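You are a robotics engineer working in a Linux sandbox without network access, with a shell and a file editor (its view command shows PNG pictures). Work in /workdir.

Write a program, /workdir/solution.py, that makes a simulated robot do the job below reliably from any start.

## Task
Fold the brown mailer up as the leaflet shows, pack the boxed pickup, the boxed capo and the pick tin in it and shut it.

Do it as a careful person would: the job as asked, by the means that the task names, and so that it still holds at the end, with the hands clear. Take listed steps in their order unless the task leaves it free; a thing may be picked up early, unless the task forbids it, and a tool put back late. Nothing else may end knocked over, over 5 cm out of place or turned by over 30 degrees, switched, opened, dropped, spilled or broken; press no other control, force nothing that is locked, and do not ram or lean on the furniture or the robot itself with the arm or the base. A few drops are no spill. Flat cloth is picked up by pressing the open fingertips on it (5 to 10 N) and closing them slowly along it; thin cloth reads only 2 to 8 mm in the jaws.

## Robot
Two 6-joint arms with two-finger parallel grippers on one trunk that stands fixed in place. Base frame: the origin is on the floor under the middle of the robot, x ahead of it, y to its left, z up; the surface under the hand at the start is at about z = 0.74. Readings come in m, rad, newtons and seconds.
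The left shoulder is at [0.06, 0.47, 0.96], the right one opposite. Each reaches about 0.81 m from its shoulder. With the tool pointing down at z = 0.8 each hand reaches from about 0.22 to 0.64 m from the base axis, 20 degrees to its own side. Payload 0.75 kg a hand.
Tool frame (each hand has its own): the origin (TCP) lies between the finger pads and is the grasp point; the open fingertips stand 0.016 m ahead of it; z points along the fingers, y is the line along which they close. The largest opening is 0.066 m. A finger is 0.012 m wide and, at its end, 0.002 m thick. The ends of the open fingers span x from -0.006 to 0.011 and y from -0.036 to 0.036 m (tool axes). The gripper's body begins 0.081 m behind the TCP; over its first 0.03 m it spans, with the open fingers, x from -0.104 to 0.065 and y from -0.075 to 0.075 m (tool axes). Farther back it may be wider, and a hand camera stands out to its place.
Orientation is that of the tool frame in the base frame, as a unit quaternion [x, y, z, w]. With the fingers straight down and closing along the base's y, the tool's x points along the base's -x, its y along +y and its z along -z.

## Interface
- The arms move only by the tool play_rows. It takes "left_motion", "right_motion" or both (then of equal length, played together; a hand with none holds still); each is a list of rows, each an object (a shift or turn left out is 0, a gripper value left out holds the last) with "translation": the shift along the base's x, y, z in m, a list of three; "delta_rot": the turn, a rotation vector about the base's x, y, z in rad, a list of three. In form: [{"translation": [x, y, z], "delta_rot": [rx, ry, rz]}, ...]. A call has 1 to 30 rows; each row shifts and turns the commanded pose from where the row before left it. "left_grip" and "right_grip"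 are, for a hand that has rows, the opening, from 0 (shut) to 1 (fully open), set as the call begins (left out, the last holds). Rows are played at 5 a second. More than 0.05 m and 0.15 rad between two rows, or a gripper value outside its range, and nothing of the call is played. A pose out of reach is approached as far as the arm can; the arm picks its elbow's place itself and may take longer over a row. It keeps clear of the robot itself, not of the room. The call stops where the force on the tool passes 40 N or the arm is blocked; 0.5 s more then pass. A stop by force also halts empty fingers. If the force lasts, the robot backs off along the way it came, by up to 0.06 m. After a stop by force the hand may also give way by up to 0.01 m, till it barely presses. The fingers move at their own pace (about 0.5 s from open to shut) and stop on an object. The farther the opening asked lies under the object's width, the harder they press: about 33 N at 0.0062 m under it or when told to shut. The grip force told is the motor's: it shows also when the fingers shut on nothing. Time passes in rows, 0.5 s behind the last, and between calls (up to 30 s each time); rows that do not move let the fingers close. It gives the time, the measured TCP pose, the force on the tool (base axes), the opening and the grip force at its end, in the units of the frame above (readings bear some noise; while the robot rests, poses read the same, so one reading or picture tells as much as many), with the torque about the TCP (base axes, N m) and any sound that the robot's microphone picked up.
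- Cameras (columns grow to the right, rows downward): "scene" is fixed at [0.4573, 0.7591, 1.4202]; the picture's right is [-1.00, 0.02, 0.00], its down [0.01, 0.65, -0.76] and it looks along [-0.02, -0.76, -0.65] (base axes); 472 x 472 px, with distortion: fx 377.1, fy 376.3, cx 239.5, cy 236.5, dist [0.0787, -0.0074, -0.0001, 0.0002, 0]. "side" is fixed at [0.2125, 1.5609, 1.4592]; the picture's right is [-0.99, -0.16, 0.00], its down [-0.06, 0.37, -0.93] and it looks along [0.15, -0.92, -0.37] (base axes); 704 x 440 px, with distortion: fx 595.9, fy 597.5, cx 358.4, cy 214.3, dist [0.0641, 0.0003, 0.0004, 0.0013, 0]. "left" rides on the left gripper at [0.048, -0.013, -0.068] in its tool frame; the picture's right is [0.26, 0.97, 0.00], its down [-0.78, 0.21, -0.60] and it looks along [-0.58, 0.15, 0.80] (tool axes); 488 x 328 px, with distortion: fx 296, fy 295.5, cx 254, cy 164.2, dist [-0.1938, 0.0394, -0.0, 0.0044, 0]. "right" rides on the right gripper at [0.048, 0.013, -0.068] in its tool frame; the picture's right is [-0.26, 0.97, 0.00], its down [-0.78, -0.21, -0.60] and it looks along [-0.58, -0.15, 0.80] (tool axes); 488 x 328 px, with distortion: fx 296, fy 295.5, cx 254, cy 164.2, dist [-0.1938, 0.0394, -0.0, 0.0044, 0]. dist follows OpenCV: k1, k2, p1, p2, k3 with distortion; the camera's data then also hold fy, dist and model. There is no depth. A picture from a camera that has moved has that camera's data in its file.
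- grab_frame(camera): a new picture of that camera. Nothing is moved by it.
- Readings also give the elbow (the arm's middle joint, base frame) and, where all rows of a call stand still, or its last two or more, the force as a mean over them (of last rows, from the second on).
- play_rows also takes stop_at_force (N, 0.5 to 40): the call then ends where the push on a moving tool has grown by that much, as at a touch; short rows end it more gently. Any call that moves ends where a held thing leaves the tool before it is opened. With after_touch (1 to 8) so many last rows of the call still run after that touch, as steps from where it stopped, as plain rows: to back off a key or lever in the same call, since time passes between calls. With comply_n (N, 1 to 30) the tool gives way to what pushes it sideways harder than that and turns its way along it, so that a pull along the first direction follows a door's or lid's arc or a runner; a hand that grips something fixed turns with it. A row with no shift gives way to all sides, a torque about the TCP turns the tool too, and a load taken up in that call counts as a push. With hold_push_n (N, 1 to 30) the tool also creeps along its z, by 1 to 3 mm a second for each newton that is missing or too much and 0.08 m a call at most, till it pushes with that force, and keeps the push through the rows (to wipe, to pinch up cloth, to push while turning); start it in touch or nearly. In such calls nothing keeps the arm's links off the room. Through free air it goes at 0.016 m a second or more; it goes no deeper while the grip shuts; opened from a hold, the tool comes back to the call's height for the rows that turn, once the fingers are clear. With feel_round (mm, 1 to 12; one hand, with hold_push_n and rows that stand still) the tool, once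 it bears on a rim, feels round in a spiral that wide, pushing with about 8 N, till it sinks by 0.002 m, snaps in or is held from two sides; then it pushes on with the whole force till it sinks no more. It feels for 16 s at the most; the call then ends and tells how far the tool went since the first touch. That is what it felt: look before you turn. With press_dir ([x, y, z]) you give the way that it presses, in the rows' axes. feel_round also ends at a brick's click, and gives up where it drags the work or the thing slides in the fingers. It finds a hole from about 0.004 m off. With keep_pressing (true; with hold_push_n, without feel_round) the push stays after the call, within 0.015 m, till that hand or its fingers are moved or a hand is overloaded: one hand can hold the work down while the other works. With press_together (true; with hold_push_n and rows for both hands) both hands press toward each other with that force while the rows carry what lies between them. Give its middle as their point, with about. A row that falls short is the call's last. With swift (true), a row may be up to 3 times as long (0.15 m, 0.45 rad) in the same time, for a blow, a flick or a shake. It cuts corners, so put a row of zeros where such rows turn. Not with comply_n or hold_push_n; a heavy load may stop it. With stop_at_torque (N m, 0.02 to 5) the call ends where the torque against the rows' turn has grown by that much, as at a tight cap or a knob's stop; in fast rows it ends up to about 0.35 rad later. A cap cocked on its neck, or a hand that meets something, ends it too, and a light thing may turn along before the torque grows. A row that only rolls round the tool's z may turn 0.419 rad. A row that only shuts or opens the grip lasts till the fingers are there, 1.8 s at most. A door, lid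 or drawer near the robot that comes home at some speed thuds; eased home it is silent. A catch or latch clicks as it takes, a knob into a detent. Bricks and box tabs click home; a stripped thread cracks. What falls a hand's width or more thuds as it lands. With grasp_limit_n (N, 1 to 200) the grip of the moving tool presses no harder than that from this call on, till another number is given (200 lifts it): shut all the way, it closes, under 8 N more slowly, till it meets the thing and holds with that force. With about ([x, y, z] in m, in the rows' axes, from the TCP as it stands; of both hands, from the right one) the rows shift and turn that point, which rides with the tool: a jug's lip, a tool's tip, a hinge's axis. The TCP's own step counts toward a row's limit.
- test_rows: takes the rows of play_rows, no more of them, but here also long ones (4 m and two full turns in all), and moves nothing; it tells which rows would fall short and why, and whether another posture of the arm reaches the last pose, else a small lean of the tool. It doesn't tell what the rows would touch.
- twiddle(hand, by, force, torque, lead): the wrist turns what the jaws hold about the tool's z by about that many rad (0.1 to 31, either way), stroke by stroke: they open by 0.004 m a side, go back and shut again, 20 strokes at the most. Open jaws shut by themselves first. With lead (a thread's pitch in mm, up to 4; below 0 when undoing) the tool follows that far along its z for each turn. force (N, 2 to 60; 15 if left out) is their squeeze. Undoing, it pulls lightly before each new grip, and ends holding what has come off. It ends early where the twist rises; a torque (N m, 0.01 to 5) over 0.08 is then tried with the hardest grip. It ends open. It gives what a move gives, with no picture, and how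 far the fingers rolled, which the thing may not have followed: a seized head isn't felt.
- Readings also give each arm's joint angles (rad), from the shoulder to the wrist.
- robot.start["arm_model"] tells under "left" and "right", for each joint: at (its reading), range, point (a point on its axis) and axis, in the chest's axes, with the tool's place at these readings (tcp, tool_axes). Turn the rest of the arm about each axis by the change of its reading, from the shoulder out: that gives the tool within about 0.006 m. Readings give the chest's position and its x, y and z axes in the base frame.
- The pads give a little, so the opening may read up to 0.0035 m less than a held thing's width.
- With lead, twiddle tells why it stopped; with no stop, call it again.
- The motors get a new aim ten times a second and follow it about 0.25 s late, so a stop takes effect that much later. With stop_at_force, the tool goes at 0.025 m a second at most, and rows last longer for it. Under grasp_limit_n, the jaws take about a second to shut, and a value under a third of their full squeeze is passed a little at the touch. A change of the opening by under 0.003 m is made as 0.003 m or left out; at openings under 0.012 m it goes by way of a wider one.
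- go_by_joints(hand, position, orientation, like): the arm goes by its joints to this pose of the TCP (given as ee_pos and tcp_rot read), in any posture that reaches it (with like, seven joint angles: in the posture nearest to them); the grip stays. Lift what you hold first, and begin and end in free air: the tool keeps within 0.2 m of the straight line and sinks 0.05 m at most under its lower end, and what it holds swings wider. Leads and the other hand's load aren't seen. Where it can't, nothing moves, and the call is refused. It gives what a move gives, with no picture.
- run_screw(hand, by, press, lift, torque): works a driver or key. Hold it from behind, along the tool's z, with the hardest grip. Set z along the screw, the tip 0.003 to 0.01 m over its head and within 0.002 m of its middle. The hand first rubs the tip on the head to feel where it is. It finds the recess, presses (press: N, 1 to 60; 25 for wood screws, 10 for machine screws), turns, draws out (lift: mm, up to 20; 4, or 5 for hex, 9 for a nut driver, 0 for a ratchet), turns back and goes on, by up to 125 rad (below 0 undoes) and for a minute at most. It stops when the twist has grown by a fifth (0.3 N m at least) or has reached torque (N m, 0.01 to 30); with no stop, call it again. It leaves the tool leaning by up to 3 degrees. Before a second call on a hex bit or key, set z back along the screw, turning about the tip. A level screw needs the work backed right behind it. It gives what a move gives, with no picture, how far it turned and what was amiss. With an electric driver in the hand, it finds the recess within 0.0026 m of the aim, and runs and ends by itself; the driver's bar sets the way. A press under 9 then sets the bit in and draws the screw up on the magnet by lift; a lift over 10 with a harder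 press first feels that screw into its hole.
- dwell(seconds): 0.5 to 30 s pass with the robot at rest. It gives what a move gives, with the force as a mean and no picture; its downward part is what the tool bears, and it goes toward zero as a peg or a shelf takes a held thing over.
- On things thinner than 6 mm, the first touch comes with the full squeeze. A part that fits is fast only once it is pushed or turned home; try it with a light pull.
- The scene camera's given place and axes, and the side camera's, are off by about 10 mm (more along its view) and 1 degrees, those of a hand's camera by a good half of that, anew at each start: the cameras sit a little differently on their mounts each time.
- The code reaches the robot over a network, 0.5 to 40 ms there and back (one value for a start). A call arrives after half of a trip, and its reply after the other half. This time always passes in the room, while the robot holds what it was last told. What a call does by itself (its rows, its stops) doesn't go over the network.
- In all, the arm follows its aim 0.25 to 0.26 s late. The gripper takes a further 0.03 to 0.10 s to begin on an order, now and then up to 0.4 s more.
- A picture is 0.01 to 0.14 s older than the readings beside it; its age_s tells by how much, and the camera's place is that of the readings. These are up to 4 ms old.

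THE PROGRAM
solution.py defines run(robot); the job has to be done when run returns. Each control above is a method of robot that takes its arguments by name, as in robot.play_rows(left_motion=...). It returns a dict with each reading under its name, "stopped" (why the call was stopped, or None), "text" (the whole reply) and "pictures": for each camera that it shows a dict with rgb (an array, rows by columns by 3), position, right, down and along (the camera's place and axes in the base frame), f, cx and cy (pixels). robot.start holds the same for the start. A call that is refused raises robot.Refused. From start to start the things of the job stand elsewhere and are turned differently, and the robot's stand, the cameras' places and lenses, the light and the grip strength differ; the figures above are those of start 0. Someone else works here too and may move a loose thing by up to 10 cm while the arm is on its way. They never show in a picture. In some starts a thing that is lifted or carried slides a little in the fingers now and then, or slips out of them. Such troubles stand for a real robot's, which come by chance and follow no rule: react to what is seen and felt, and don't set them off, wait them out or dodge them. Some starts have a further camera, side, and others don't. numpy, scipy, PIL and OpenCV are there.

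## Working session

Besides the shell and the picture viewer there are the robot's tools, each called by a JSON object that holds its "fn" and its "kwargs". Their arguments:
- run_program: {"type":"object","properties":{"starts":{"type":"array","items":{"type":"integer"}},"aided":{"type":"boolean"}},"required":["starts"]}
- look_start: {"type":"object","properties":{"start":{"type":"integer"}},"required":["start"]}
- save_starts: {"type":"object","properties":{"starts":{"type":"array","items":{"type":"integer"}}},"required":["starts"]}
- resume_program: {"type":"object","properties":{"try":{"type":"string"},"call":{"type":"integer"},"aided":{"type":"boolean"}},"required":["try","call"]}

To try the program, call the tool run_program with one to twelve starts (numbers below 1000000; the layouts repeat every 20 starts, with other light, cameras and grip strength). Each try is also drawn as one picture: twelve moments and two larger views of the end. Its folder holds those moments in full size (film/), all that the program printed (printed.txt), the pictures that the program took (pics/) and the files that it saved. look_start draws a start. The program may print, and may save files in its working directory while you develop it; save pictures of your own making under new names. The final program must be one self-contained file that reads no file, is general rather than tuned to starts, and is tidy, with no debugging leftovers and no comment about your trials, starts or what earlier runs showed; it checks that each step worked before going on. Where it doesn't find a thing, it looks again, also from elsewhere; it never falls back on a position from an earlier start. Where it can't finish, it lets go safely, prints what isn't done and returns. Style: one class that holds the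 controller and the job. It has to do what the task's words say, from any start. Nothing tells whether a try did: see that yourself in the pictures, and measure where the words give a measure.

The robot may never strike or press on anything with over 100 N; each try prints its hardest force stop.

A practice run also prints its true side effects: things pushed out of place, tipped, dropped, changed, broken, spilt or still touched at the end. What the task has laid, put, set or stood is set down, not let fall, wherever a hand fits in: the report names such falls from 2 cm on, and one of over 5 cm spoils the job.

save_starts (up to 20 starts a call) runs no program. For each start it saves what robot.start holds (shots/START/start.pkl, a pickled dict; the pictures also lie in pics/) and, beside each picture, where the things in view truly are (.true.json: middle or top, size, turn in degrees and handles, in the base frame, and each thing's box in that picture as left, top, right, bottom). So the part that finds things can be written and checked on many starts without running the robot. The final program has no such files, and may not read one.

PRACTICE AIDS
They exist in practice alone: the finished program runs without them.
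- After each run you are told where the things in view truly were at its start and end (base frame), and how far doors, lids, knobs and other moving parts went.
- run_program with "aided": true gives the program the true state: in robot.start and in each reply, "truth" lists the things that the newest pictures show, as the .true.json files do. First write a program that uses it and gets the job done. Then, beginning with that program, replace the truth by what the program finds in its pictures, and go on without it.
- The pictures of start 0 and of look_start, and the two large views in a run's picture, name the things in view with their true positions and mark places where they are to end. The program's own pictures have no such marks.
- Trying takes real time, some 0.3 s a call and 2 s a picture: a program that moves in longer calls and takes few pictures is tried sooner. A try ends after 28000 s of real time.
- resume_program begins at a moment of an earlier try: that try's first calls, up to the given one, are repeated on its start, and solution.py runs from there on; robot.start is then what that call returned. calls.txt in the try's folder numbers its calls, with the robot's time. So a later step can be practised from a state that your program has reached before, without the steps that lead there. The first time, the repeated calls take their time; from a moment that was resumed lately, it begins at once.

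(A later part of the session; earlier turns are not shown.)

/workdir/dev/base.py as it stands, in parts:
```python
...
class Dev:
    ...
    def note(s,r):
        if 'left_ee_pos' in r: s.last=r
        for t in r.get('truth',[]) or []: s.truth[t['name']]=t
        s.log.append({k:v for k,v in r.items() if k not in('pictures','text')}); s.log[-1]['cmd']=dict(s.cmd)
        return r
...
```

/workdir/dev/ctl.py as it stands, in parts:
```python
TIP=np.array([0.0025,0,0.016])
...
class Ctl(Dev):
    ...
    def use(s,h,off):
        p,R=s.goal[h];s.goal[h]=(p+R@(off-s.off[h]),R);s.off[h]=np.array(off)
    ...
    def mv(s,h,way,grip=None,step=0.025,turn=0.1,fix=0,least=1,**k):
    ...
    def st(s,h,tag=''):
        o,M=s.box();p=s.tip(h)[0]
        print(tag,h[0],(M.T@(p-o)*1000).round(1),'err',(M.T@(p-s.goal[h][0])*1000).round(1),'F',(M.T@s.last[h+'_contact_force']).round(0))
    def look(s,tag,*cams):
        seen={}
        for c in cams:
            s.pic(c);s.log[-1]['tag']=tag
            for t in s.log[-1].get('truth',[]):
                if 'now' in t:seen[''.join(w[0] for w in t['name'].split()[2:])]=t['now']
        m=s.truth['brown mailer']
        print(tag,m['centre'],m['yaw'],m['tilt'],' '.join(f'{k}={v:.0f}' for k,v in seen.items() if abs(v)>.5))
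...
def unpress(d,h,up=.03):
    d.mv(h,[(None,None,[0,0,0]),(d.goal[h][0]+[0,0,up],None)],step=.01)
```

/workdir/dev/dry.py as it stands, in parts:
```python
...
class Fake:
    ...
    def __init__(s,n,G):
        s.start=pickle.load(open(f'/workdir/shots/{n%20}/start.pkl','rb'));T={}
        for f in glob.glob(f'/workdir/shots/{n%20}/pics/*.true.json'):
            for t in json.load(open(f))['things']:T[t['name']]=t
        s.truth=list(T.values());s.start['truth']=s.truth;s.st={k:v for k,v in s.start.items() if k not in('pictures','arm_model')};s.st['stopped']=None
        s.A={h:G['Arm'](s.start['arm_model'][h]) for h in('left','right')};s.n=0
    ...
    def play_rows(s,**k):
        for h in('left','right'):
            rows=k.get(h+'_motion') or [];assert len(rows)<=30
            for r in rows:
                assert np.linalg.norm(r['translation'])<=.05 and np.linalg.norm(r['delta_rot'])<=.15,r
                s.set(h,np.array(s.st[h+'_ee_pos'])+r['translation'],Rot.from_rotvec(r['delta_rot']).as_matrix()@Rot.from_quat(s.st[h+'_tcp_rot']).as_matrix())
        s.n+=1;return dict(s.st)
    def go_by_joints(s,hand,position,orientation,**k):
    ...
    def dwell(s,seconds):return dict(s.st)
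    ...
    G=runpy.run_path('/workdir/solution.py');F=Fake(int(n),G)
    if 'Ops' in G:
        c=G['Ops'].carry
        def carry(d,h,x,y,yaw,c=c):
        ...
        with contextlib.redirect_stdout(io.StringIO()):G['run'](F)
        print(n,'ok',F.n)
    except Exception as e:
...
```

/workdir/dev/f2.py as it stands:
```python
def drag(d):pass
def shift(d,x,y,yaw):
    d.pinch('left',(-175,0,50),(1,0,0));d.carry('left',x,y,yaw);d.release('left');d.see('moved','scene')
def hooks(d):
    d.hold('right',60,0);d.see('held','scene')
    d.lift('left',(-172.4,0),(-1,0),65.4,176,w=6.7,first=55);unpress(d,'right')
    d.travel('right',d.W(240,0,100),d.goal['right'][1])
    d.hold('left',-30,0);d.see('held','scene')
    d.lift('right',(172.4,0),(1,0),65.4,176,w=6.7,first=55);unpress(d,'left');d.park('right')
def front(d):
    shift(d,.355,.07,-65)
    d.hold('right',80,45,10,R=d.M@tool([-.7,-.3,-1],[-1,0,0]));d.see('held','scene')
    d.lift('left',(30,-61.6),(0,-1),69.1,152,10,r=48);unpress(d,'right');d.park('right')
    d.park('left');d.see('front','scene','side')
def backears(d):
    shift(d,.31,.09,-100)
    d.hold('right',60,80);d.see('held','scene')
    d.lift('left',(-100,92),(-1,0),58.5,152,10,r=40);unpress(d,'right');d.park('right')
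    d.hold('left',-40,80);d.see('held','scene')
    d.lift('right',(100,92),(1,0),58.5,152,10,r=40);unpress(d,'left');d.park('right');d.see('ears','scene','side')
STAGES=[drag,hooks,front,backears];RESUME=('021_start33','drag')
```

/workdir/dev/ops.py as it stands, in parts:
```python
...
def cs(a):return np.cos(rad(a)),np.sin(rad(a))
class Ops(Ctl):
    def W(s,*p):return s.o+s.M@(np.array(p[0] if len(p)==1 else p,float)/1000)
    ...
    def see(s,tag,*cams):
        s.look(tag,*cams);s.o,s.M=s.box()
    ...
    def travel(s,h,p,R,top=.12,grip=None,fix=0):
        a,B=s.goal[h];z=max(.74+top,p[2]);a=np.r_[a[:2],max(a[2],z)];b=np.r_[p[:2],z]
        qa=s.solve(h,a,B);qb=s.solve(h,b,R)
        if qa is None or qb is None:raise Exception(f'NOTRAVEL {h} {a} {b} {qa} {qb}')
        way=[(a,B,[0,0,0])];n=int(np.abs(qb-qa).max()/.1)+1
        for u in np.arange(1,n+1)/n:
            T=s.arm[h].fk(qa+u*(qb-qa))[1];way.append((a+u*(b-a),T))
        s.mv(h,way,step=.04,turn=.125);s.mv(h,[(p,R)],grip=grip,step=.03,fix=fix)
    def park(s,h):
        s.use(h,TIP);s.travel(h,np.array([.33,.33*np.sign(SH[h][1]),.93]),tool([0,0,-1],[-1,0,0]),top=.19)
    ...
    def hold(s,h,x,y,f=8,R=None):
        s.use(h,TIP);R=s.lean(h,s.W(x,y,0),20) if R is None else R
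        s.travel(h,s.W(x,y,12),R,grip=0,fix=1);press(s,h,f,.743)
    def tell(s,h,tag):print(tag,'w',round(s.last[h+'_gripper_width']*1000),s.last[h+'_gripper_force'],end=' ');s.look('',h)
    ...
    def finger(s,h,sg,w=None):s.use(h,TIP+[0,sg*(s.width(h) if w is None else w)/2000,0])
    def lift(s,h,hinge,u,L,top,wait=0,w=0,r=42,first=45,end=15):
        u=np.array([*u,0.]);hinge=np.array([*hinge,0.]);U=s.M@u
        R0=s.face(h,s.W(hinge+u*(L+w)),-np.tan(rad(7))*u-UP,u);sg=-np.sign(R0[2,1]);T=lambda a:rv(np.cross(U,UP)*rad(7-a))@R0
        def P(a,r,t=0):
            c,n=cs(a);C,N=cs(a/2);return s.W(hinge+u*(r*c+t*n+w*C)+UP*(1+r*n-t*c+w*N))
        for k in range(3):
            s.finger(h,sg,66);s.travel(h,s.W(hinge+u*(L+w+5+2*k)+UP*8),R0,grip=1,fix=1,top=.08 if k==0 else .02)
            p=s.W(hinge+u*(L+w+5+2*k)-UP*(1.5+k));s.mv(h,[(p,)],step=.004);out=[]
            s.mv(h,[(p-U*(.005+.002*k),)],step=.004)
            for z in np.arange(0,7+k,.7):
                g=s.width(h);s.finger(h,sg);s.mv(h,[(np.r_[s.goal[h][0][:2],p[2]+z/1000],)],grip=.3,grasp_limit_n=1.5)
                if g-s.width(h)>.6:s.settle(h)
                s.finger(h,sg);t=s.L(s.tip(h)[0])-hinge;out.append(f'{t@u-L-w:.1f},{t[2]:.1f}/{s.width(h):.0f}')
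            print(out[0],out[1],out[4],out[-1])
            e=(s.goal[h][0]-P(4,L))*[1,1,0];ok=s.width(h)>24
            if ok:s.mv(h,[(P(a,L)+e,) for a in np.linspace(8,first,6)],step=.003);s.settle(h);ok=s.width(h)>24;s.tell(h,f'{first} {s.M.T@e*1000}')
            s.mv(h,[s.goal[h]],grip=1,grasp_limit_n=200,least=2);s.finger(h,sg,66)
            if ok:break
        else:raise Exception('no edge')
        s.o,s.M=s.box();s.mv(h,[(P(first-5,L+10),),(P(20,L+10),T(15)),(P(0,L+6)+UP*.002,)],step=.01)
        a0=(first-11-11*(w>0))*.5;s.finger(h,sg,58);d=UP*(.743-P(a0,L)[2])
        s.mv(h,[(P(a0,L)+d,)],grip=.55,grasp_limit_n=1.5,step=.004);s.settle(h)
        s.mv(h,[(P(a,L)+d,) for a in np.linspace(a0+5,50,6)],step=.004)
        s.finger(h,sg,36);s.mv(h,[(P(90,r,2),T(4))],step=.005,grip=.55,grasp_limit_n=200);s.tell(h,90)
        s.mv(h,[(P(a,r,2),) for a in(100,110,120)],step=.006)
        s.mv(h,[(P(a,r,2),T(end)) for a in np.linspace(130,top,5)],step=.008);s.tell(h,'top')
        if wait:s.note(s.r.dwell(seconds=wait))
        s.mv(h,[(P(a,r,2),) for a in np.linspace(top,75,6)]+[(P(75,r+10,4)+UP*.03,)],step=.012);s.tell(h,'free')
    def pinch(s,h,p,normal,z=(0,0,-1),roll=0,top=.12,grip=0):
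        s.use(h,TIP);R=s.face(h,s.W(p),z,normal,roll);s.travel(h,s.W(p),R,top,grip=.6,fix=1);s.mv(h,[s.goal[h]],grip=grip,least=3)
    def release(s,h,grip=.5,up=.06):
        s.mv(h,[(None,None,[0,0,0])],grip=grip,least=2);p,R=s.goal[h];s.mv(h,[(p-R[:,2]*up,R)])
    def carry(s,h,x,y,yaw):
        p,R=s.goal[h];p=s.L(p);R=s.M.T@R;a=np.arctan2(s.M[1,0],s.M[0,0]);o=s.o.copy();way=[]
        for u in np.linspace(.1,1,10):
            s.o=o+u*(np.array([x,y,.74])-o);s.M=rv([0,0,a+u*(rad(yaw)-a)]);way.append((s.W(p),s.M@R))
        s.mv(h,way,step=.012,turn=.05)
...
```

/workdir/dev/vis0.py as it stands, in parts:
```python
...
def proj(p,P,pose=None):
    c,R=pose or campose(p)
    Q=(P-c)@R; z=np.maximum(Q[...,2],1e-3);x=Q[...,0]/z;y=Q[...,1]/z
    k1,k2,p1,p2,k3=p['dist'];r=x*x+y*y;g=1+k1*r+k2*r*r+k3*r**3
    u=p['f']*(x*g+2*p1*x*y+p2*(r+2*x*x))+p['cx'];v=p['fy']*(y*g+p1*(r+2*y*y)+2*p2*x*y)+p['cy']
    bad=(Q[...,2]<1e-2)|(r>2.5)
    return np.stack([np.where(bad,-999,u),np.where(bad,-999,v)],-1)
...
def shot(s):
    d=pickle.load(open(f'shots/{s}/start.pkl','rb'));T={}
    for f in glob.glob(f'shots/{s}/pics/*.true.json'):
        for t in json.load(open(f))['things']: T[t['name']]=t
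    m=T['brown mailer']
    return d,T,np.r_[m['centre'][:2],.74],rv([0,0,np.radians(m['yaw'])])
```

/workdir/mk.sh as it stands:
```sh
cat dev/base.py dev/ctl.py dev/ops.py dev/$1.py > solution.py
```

{"fn": "resume_program", "kwargs": {"try": "021_start33", "call": 11, "aided": true}}

```text
start 33: the program crashed; ended at 147 s after 92 calls; force stops 0; side effects: none; picture: runs/028_start33/film.png
truly, at the start (base frame, m): brown mailer middle [0.318, 0.037, 0.741], turned -68.0 degrees; boxed pickup middle [0.357, -0.29, 0.76], turned -87.0 degrees; brown mailer inside top [0.321, 0.038, 0.743], turned -68.0 degrees; boxed capo middle [0.511, -0.283, 0.758], turned -87.0 degrees; pick tin middle [0.434, -0.286, 0.757], turned -87.0 degrees; brown mailer back wall middle [0.407, 0.073, 0.741], turned to -0.0 degrees (shut 90.0, open 0.0); brown mailer front wall middle [0.229, 0.001, 0.741], turned to 0.0 degrees (shut 90.0, open 0.0); brown mailer right outer wall middle [0.369, -0.091, 0.741], turned to 0.0 degrees (shut 90.0, open 0.0); brown mailer right back ear middle [0.453, -0.046, 0.741], turned to 0.0 degrees (shut 90.0, open 0.0); brown mailer left back ear middle [0.358, 0.19, 0.741], turned to 0.0 degrees (shut 90.0, open 0.0); brown mailer left outer wall middle [0.266, 0.165, 0.741], turned to 0.0 degrees (shut 90.0, open 0.0); brown mailer lid middle [0.495, 0.108, 0.741], turned to -0.0 degrees (shut 90.0, open 0.0); brown mailer right wall top middle [0.383, -0.126, 0.741], turned to 0.0 degrees (shut 90.0, open 0.0); brown mailer right front ear middle [0.277, -0.117, 0.741], turned to -0.0 degrees (shut 90.0, open 0.0); red goods board middle [0.432, -0.287, 0.744], turned -87.0 degrees; brown mailer left front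 ear middle [0.182, 0.12, 0.741], turned to -0.0 degrees (shut 90.0, open 0.0)
truly, at the end (base frame, m): brown mailer middle [0.351, 0.072, 0.742], turned -66.0 degrees; boxed pickup middle [0.357, -0.29, 0.76], turned -87.0 degrees; brown mailer inside top [0.355, 0.073, 0.743], turned -66.0 degrees; boxed capo middle [0.511, -0.283, 0.758], turned -87.0 degrees; pick tin middle [0.434, -0.286, 0.757], turned -87.0 degrees; brown mailer left inner wall middle [0.278, 0.232, 0.783], turned to 4.4 degrees (shut 90.0, open 0.0); brown mailer left wall top middle [0.28, 0.229, 0.746], turned to 80.7 degrees (shut 90.0, open 0.0); brown mailer left outer wall middle [0.294, 0.197, 0.742], turned to 0.3 degrees (shut 90.0, open 0.0); brown mailer left back ear middle [0.385, 0.227, 0.742], turned to 0.0 degrees (shut 90.0, open 0.0); brown mailer left front ear middle [0.212, 0.148, 0.742], turned to 0.0 degrees (shut 90.0, open 0.0); red goods board middle [0.432, -0.287, 0.744], turned -87.0 degrees; brown mailer left lid wing middle [0.476, 0.258, 0.742], turned to 0.0 degrees (shut 90.0, open 0.0); brown mailer back wall middle [0.439, 0.111, 0.742], turned to -0.3 degrees (shut 90.0, open 0.0); brown mailer front wall middle [0.264, 0.032, 0.742], turned to 0.3 degrees (shut 90.0, open 0.0); brown mailer lid middle [0.525, 0.15, 0.742], turned to 0.2 degrees (shut 90.0, open 0.0); brown mailer right inner wall middle [0.424, -0.088, 0.782], turned to 5.4 degrees (shut 90.0, open 0.0)
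truly, parts that move: brown mailer back wall turns from 90 (shut) to 0 (open) degrees: -0 at the start, -0.3 to -0 on the way, -0.3 at the end; brown mailer front wall turns from 90 (shut) to 0 (open) degrees: 0 at the start, 0 to 0.3 on the way, 0.3 at the end; brown mailer right outer wall turns from 90 (shut) to 0 (open) degrees: 0 at the start, 0 to 7.6 on the way, 0.3 at the end; brown mailer right back ear turns from 90 (shut) to 0 (open) degrees: 0 at the start, 0 to 0 on the way, 0 at the end; brown mailer left back ear turns from 90 (shut) to 0 (open) degrees: 0 at the start, 0 to 0 on the way, 0 at the end; brown mailer left outer wall turns from 90 (shut) to 0 (open) degrees: 0 at the start, 0 to 11.7 on the way, 0.3 at the end; brown mailer lid turns from 90 (shut) to 0 (open) degrees: -0 at the start, -0 to 0.2 on the way, 0.2 at the end; brown mailer right wall top turns from 90 (shut) to 0 (open) degrees: 0 at the start, 0 to 156.6 on the way, 80.7 at the end
held [0.373, 0.062, 0.741] -87.0 0 
3.1,0.5/63 0.2,0.6/60 -0.1,0.9/60 0.1,3.6/60
55 [3.0128 0.     0.    ] w 60 1.7  [0.373, 0.059, 0.741] -87.0 0 liw=16 lwt=30 low=2
90 w 37 0.9  [0.373, 0.059, 0.741] -87.0 0 liw=16 lwt=51 low=12
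top w 37 0.5  [0.373, 0.059, 0.741] -87.0 0 liw=12 lwt=156
free w 37 0.1  [0.373, 0.059, 0.741] -87.0 0 liw=4 lwt=81
held [0.373, 0.059, 0.741] -87.0 0 lwt=80 liw=4
2.9,1.1/63 2.8,1.2/63 1.8,1.6/62 0.9,3.4/59
55 [-3.509 -0.     0.   ] w 55 2.1  [0.373, 0.062, 0.741] -87.0 0 riw=17 rwt=34 lwt=80
90 w 36 1.2  [0.373, 0.062, 0.741] -87.0 0 riw=17 rwt=58 row=5 lwt=80
top w 36 0.5  [0.373, 0.062, 0.741] -87.0 0 riw=14 rwt=157 lwt=80
free w 36 0.0  [0.373, 0.062, 0.741] -87.0 0 riw=5 rwt=81 lwt=80 liw=4
CHECK hooks 96
moved [0.351, 0.072, 0.742] -66.0 0 liw=4 lwt=81 riw=5
Traceback (most recent call last):
  File "solution.py", line 260, in run
    f(d);A=d.arm;d.arm=None;d.check(f.__name__);d.arm=A
    ~^^^
  File "solution.py", line 273, in front
    d.hold('right',80,45,10,R=d.M@tool([-.7,-.3,-1],[-1,0,0]));d.see('held','scene')
    ~~~~~~^^^^^^^^^^^^^^^^^^^^^^^^^^^^^^^^^^^^^^^^^^^^^^^^^^^^
  File "solution.py", line 195, in hold
    s.travel(h,s.W(x,y,12),R,grip=0,fix=1);press(s,h,f,.743)
    ~~~~~~~~^^^^^^^^^^^^^^^^^^^^^^^^^^^^^^
  File "solution.py", line 183, in travel
    if qa is None or qb is None:raise Exception(f'NOTRAVEL {h} {a} {b} {qa} {qb}')
                                ^^^^^^^^^^^^^^^^^^^^^^^^^^^^^^^^^^^^^^^^^^^^^^^^^^
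Exception: NOTRAVEL right [ 0.33 -0.33  0.93] [0.4246 0.0172 0.86  ] [ 0.4738 -0.0951  2.0727  0.0004  1.1649  0.4728] None
```

```bash
cd /workdir && cat > dev/geo.py <<'EOF'
import numpy as np,cv2
from scipy.spatial.transform import Rotation as Rot
np.set_printoptions(precision=1,suppress=True,linewidth=200)
rad=np.radians
def rv(v): return Rot.from_rotvec(v).as_matrix()
def unit(v):v=np.array(v,float);return v/np.linalg.norm(v)
def tool(z,x):
    z=unit(z);x=np.array(x,float);x=unit(x-z*(x@z));return np.c_[x,np.cross(z,x),z]
def rect(a,b,c,d):return [(a,c),(b,c),(b,d),(a,d)]
PAN={'base':(None,(0,0),(0,1),rect(-103.2,103.2,-61.6,61.6)),'fw':('base',(0,-61.6),(0,-1),rect(-100,100,-130.7,-61.6)),'bw':('base',(0,61.6),(0,1),rect(-100,100,61.6,130.5)),
 'l':('bw',(0,130.5),(0,1),rect(-92.8,92.8,130.5,250.2)),'tf':('l',(0,250.2),(0,1),rect(-88.5,88.5,250.2,312.3))}
EAR=[(100,64.3),(153.5,64.3),(158.5,69),(158.5,113),(133,126),(100,128.3)]
WING=[(93,243.5),(153,222.3),(153,183.5),(143,169),(132,155.5),(122,145.5),(112,138.7),(102,134.5),(93,133)]
for n,g in(('l',-1),('r',1)):
    f=lambda P,k=1:[(g*x,k*y) for x,y in P]
    PAN.update({n+'fe':('fw',(g*100,0),(g,0),f(EAR,-1)),n+'be':('bw',(g*100,0),(g,0),f(EAR)),n+'lw':('l',(g*92.8,0),(g,0),f(WING)),
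     n+'ow':('base',(g*103.2,0),(g,0),f(rect(103.2,172.4,-62.3,62.3))),n+'wt':(n+'ow',(g*172.4,0),(g,0),f(rect(172.4,179.1,-55.5,55.5))),n+'iw':(n+'wt',(g*179.1,0),(g,0),f(rect(179.1,244.5,-55.5,55.5)))})
def frames(A):
    F={}
    for n,(par,h,u,_) in PAN.items():
        R,t=F.get(par,(np.eye(3),np.zeros(3)));h=np.array([*h,1.5]);Q=rv(np.cross([*u,0],[0,0,1.])*rad(A.get(n,0)));F[n]=(R@Q,R@(h-Q@h)+t)
    return F
def at(A,n,x,y,z=1.5):R,t=frames(A)[n];return R@[x,y,z]+t
def grid(a,b,c,d,e,f,s=9):
    G=np.stack(np.meshgrid(*[np.linspace(p,q,max(2,int(abs(q-p)/s)+1)) for p,q in((a,b),(c,d),(e,f))]),-1).reshape(-1,3);return G
def hand(tip,R,w,side=1):
    """tip = middle between the finger tips, mm"""
    P={}
    for g,n in((1,'f+'),(-1,'f-')):
        P[n]=np.vstack([grid(-3.5-26.5*min(1,d/64),8.5+18.5*min(1,d/64),g*w/2,g*(w/2+2+min(d,64)*.3),16-d,16-d) for d in np.arange(0,91,6)])
    P['rail']=grid(-25,25,-76,76,-75,-102);P['cam']=grid(38,62,-34,34,-68,-92);P['house']=grid(-115,-25,-30,30,-90,-137);P['wrist']=grid(-30,30,-35,35,-102,-230,14)
    return {k:(v-[2.5,0,16])@R.T+tip for k,v in P.items()}
def clear(A,H,lim=12,skip=()):
    out={};F=frames(A)
    for n,(R,t) in F.items():
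        poly=np.array(PAN[n][3],np.float32)
        for k,P in H.items():
            Q=(P-t)@R;m=abs(Q[:,2]-1.5)<lim+2
            if m.any():
                d=min(np.hypot(max(0,-cv2.pointPolygonTest(poly,(float(x),float(y)),True)),max(0,abs(z-1.5)-1.5)) for x,y,z in Q[m])
                if d<lim and (k,n) not in skip:out[k+':'+n]=round(d)
    return out
def apart(H,G):
    from scipy.spatial import cKDTree
    return min((round(cKDTree(P).query(Q)[0].min()),k,n) for k,P in H.items() for n,Q in G.items())
def draw(scenes,file='/workdir/tmp/a.png',k=.9):
    rows=[]
    for A,Hs in scenes:
        ims=[]
        for V in(np.array([[1,0,0],[0,0,-1.]]),np.array([[1,0,0],[0,-1,0.]]),np.array([[0,1,0],[0,0,-1.]])):
            im=np.full((300,440,3),255,np.uint8);o=np.array([220,280 if V[1,2] else 150])
            for n,(R,t) in frames(A).items():cv2.polylines(im,[((np.c_[PAN[n][3],np.full(len(PAN[n][3]),1.5)]@R.T+t)@V.T*k+o).astype(np.int32)],True,(30,90,160))
            for H,c in zip(Hs,((200,0,0),(0,140,0))):
                for P in H.values():cv2.polylines(im,[cv2.convexHull((P@V.T*k+o).astype(np.int32))],True,c)
            ims.append(im)
        rows.append(np.hstack(ims))
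    cv2.imwrite(file,np.vstack(rows))
EOF
python3 - <<'EOF'
exec(open('/workdir/dev/geo.py').read())
A=dict(lwt=81,liw=4,rwt=81,riw=4,fw=150)
H=hand([30,112,3],tool([-.8,.1,-1],[1,0,0]),0);G=hand([30,-3,30],tool([0,.27,-1],[-1,0,0]),36)
print(clear(A,H),clear(A,G),apart(H,G))
EOF
sed -i "s/d.hold('right',80,45,10,R=d.M@tool(\[-.7,-.3,-1\],\[-1,0,0\]))/d.hold('right',35,112,10,R=d.M@tool([-.95,.15,-1],[1,0,0]))/; s/RESUME=.*/RESUME=('028_start33','hooks')/" dev/f2.py; sh mk.sh f2
```

```text
{'f+:bw': 0, 'f-:bw': 0} {'f-:fw': 0} (14, 'rail', 'f+')
```

{"fn": "resume_program", "kwargs": {"try": "028_start33", "call": 96, "aided": true}}

```text
start 33: the program crashed; ended at 147 s after 7 calls; force stops 0; side effects: none; picture: runs/029_start33/film.png
truly, at the start (base frame, m): brown mailer middle [0.318, 0.037, 0.741], turned -68.0 degrees; boxed pickup middle [0.357, -0.29, 0.76], turned -87.0 degrees; brown mailer inside top [0.321, 0.038, 0.743], turned -68.0 degrees; boxed capo middle [0.511, -0.283, 0.758], turned -87.0 degrees; pick tin middle [0.434, -0.286, 0.757], turned -87.0 degrees; brown mailer back wall middle [0.407, 0.073, 0.741], turned to -0.0 degrees (shut 90.0, open 0.0); brown mailer front wall middle [0.229, 0.001, 0.741], turned to 0.0 degrees (shut 90.0, open 0.0); brown mailer right outer wall middle [0.369, -0.091, 0.741], turned to 0.0 degrees (shut 90.0, open 0.0); brown mailer right back ear middle [0.453, -0.046, 0.741], turned to 0.0 degrees (shut 90.0, open 0.0); brown mailer left back ear middle [0.358, 0.19, 0.741], turned to 0.0 degrees (shut 90.0, open 0.0); brown mailer left outer wall middle [0.266, 0.165, 0.741], turned to 0.0 degrees (shut 90.0, open 0.0); brown mailer lid middle [0.495, 0.108, 0.741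], turned to -0.0 degrees (shut 90.0, open 0.0); brown mailer right wall top middle [0.383, -0.126, 0.741], turned to 0.0 degrees (shut 90.0, open 0.0); brown mailer right front ear middle [0.277, -0.117, 0.741], turned to -0.0 degrees (shut 90.0, open 0.0); red goods board middle [0.432, -0.287, 0.744], turned -87.0 degrees; brown mailer left front ear middle [0.182, 0.12, 0.741], turned to -0.0 degrees (shut 90.0, open 0.0)
truly, at the end (base frame, m): brown mailer middle [0.352, 0.071, 0.742], turned -65.0 degrees; boxed pickup middle [0.357, -0.29, 0.76], turned -87.0 degrees; brown mailer inside top [0.356, 0.073, 0.743], turned -65.0 degrees; boxed capo middle [0.511, -0.283, 0.758], turned -87.0 degrees; pick tin middle [0.434, -0.286, 0.757], turned -87.0 degrees; brown mailer left inner wall middle [0.278, 0.231, 0.782], turned to 4.4 degrees (shut 90.0, open 0.0); brown mailer left wall top middle [0.28, 0.228, 0.745], turned to 80.7 degrees (shut 90.0, open 0.0); brown mailer left outer wall middle [0.294, 0.197, 0.742], turned to 0.1 degrees (shut 90.0, open 0.0); brown mailer left back ear middle [0.385, 0.227, 0.742], turned to 0.0 degrees (shut 90.0, open 0.0); brown mailer left front ear middle [0.213, 0.147, 0.742], turned to 0.0 degrees (shut 90.0, open 0.0); red goods board middle [0.432, -0.287, 0.744], turned -87.0 degrees; brown mailer left lid wing middle [0.476, 0.258, 0.742], turned to 0.0 degrees (shut 90.0, open 0.0); brown mailer back wall middle [0.439, 0.111, 0.742], turned to -0.2 degrees (shut 90.0, open 0.0); brown mailer front wall middle [0.265, 0.031, 0.742], turned to 0.3 degrees (shut 90.0, open 0.0); brown mailer lid middle [0.525, 0.151, 0.742], turned to 0.1 degrees (shut 90.0, open 0.0); brown mailer right inner wall middle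 [0.426, -0.088, 0.782], turned to 5.4 degrees (shut 90.0, open 0.0)
truly, parts that move: brown mailer back wall turns from 90 (shut) to 0 (open) degrees: -0 at the start, -0.3 to -0 on the way, -0.2 at the end; brown mailer front wall turns from 90 (shut) to 0 (open) degrees: 0 at the start, 0 to 0.3 on the way, 0.3 at the end; brown mailer right outer wall turns from 90 (shut) to 0 (open) degrees: 0 at the start, 0 to 7.6 on the way, 0.3 at the end; brown mailer right back ear turns from 90 (shut) to 0 (open) degrees: 0 at the start, 0 to 0 on the way, 0 at the end; brown mailer left back ear turns from 90 (shut) to 0 (open) degrees: 0 at the start, 0 to 0 on the way, 0 at the end; brown mailer left outer wall turns from 90 (shut) to 0 (open) degrees: 0 at the start, 0 to 11.7 on the way, 0.1 at the end; brown mailer lid turns from 90 (shut) to 0 (open) degrees: -0 at the start, -0 to 0.1 on the way, 0.1 at the end; brown mailer right wall top turns from 90 (shut) to 0 (open) degrees: 0 at the start, 0 to 156.6 on the way, 80.7 at the end
moved [0.352, 0.071, 0.742] -65.0 0 liw=4 lwt=81 riw=5
Traceback (most recent call last):
  File "solution.py", line 260, in run
    f(d);A=d.arm;d.arm=None;d.check(f.__name__);d.arm=A
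    ~^^^
  File "solution.py", line 273, in front
    d.hold('right',35,112,10,R=d.M@tool([-.95,.15,-1],[1,0,0]));d.see('held','scene')
    ~~~~~~^^^^^^^^^^^^^^^^^^^^^^^^^^^^^^^^^^^^^^^^^^^^^^^^^^^^^
  File "solution.py", line 195, in hold
    s.travel(h,s.W(x,y,12),R,grip=0,fix=1);press(s,h,f,.743)
    ~~~~~~~~^^^^^^^^^^^^^^^^^^^^^^^^^^^^^^
  File "solution.py", line 183, in travel
    if qa is None or qb is None:raise Exception(f'NOTRAVEL {h} {a} {b} {qa} {qb}')
                                ^^^^^^^^^^^^^^^^^^^^^^^^^^^^^^^^^^^^^^^^^^^^^^^^^^
Exception: NOTRAVEL right [ 0.33 -0.33  0.93] [0.4683 0.0866 0.86  ] [ 0.4738 -0.0951  2.0727  0.0004  1.1649  0.4728] None
```

```bash
cd /workdir && cat > tmp/lay.py <<'EOF'
import sys;sys.path.insert(0,'dev')
from vis0 import *
import geo
out=[];names=set()
for s in range(20):
    d,T,o,M=shot(s);names|={k for k in T if not k.startswith('brown')}
    p=d['pictures']['scene']
    X,Y=np.meshgrid(np.arange(.85,.1,-.003),np.arange(.65,-.45,-.003),indexing='ij')
    uv=proj(p,np.stack([X,Y,X*0+.741],-1)).astype(np.float32)
    im=cv2.remap(p['rgb'],uv[...,0],uv[...,1],cv2.INTER_LINEAR)[...,::-1].copy()
    px=lambda P:np.c_[(.65-P[:,1])/.003,(.85-P[:,0])/.003].astype(np.int32)
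    for k,t in T.items():
        if k.startswith('brown') or 'size' not in t or 'centre' not in t:continue
        a,b=t['size'][:2];P=np.array([[-a,-b,0],[a,-b,0],[a,b,0],[-a,b,0]])/2@rv([0,0,np.radians(t['yaw'])]).T+t['centre'];cv2.polylines(im,[px(P)],True,(0,255,255))
    for x in(.2,.4,.6):cv2.line(im,tuple(px(np.array([[x,.65]]))[0]),tuple(px(np.array([[x,.62]]))[0]),(255,255,255))
    cv2.line(im,tuple(px(np.array([[.1,0]]))[0]),tuple(px(np.array([[.15,0]]))[0]),(255,255,255))
    cv2.putText(im,str(s),(3,15),0,.5,(0,255,0),1);out.append(im)
cv2.imwrite('tmp/a.png',np.vstack([np.hstack(out[i:i+5]) for i in range(0,20,5)]));print(names)
EOF
python3 tmp/lay.py
```

```text
{'red goods board', 'boxed capo', 'orange jack plug', 'orange patch cord', 'blue jack plug', 'boxed pickup', 'pick tin'}
```

View /workdir/tmp/a.png

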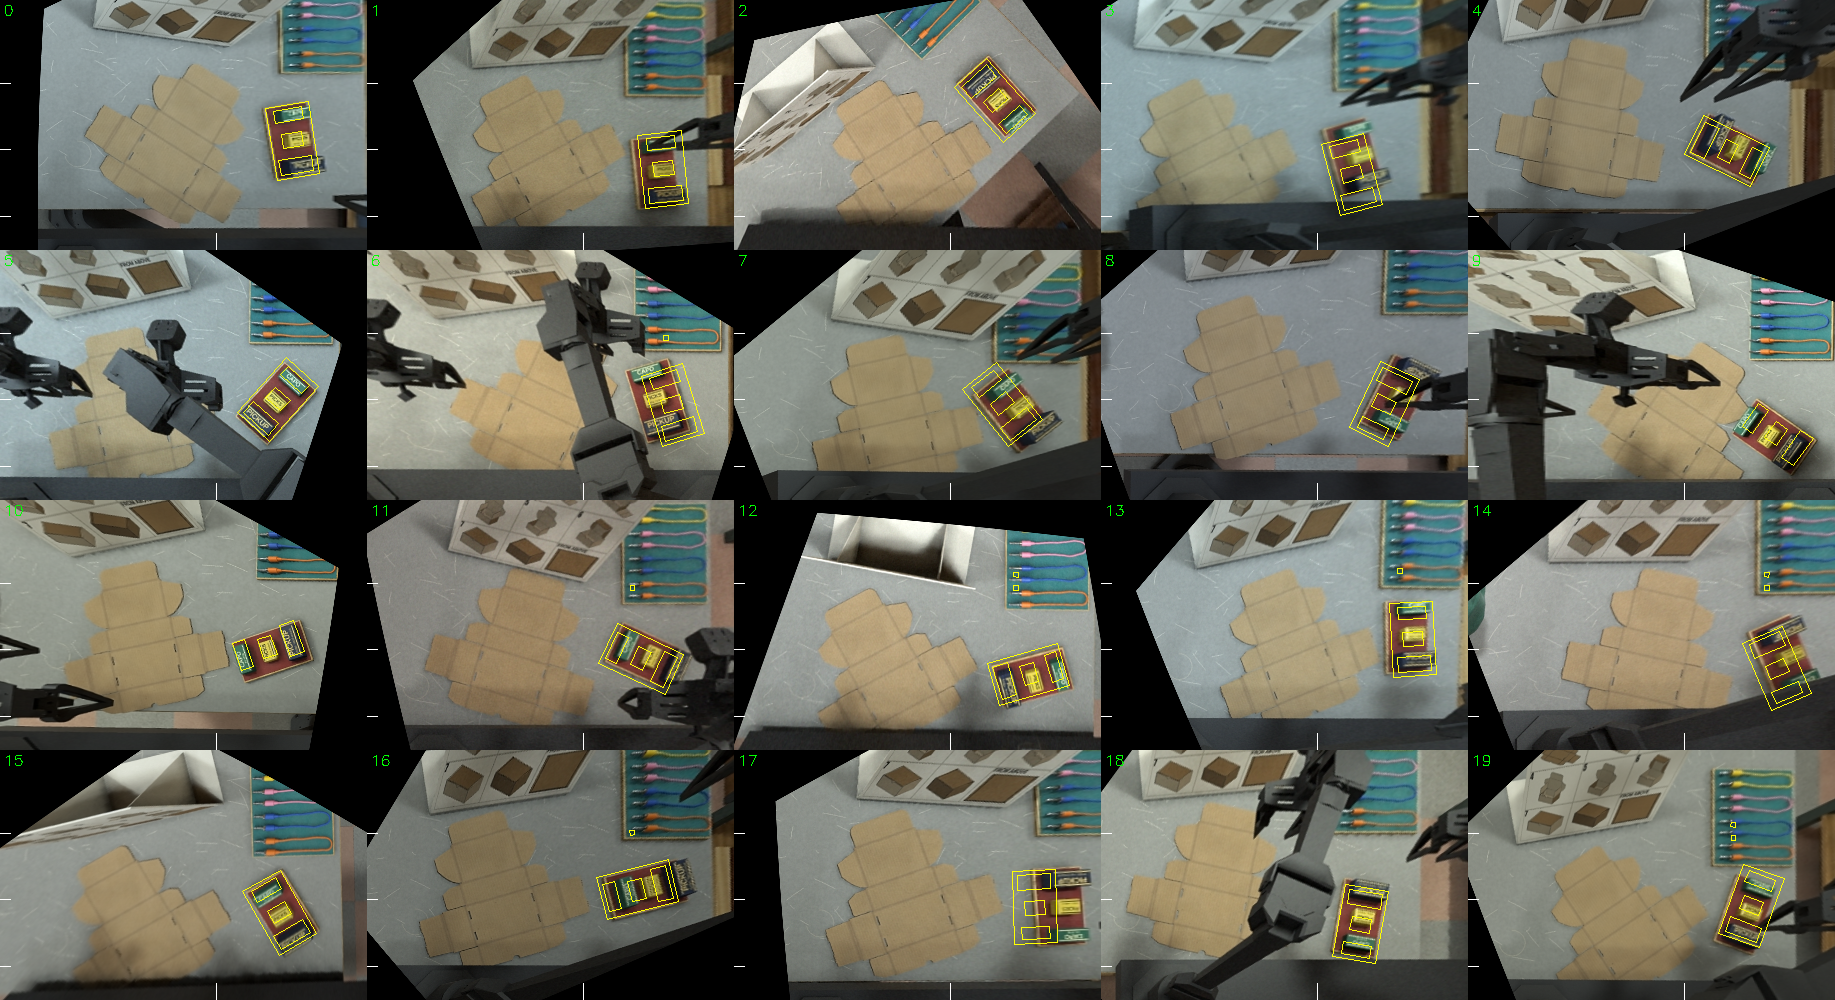

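```bash
cd /workdir && python3 - <<'EOF'
s=open('dev/dry.py').read()
s=s.replace("    if 'Ops' in G:\n","""    if G.get('RESUME'):
        sys.modules['__main__'].Arm=G['Arm'];ck=pickle.load(open('/workdir/runs/%s/ck_%s.pkl'%G['RESUME'],'rb'));F.st=dict(ck['last']);F.st.pop('truth',0);F.truth=list(ck['truth'].values())
    if 'Ops' in G:
""")
s=s.replace("        s.n+=1;return dict(s.st)","""            if rows:
                q=np.array(s.st[h+'_joint angles']);s.ext.append((h,q[3],q[5],abs(q[4]),abs(q[6])))
        s.n+=1;return dict(s.st)""").replace("s.n=0","s.n=0;s.ext=[]")
s=s.replace("print(n,'ok',F.n)","print(n,'ok',F.n,[(h,np.min([e[1:3] for e in F.ext if e[0]==h],0).round(2),np.max([e[2:] for e in F.ext if e[0]==h],0).round(2)) for h in {e[0] for e in F.ext}])")
open('dev/dry.py','w').write(s)
s=open('dev/ops.py').read()
s=s.replace("def lift(s,h,hinge,u,L,top,wait=0,w=0,r=42,first=45,end=15):","def lift(s,h,hinge,u,L,top,wait=0,w=0,r=42,first=45,end=15,mid=4):").replace("T(4))],step","T(mid))],step")
s=s.replace("    def release(","""    def T(s,z,x):return s.M@tool(z,x)
    def grab(s,h,p,R,top=.12,grip=0,wide=.6,F=200,back=30):
        s.use(h,TIP);p=s.W(p);s.travel(h,p-R[:,2]*back/1000,R,top,grip=wide,fix=1);s.mv(h,[(p,R)],step=.01);s.mv(h,[s.goal[h]],grip=grip,least=4 if F>9 else 9,grasp_limit_n=F)
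    def release(""")
open('dev/ops.py','w').write(s)
EOF
cat > dev/f3.py <<'EOF'
def hooks(d):pass
def shift(d,x,y,yaw):
    d.pinch('left',(-175,0,50),(1,0,0));d.carry('left',x,y,yaw);d.release('left');d.see('moved','scene')
def lean_x(a):return (0,np.sin(rad(a)),-np.cos(rad(a)))
def ear(d):
    shift(d,.33,.06,-90)
    d.hold('right',20,92);d.see('held','scene')
    d.lift('left',(-100,92),(-1,0),58.5,152,10,r=38);unpress(d,'right')
def back(d):
    h='left';d.hold('right',30,-10);d.see('held','scene')
    def P(a,top=90):
        c,n=cs(a);return d.W(-100,61.6+38*c-40*n,1.5+38*n+40*c),d.T(lean_x(-35+a*60/top),(0,1,0))
    d.grab(h,(-100,99.6,41.5),P(0)[1],F=8);d.tell(h,'pinch')
    for a in(30,60,91):
        d.mv(h,[P(b) for b in np.linspace(a-25,a,5)],step=.006);d.look(a,h,'side')
    d.note(d.r.dwell(seconds=15));d.mv(h,[P(b) for b in np.linspace(85,55,5)],step=.008);d.release(h);d.see('free',h,'scene','side');unpress(d,'right');d.park('right')
def front(d):
    shift(d,.39,.03,-80)
    d.hold('left',-50,35,10,R=d.T([.35,0,-1],[-1,0,0]));d.see('held','scene')
    d.lift('right',(40,-61.6),(0,-1),69.1,152,12,r=48,end=25);unpress(d,'left',.1);d.park('right')
    d.park('left');d.see('front','scene','side')
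STAGES=[hooks,ear,back,front];RESUME=('028_start33','hooks')
EOF
sh mk.sh f3; python3 dev/dry.py 33; python3 - <<'EOF'
exec(open('/workdir/dev/geo.py').read())
A=dict(lwt=81,liw=4,rwt=81,riw=4,lbe=88,bw=90)
G=hand([-100,21.6,39.5],tool([0,np.sin(rad(25)),-np.cos(rad(25))],[0,1,0]),3);H=hand([30,-10,3],tool([-.35,.25,-1],[1,-.7,0]),0);print(clear(A,G),clear(A,H),apart(G,H))
A.update(bw=52,fw=150);H=hand([-50,35,3],tool([.35,0,-1],[-1,0,0]),0);G=hand([40,-3,33],tool([0,.47,-1],[1,0,0]),36);print(clear(A,G),clear(A,H),apart(G,H))
EOF
```

```text
33 Exception('no edge') [(272, "d.lift('left',(-100,92),(-1,0),58.5,152,10,r=38);unpress(d,'right')"), (221, "else:raise Exception('no edge')")]
{'f+:lbe': 1, 'f-:lbe': 0} {'f+:base': 0, 'f-:base': 0, 'house:l': 8} (2, 'rail', 'house')
{'f+:fw': 0} {'f+:base': 0, 'f-:base': 0, 'rail:l': 11, 'f+:lbe': 0, 'f-:lbe': 4, 'rail:lbe': 4, 'cam:lbe': 8, 'rail:llw': 9} (1, 'rail', 'house')
```

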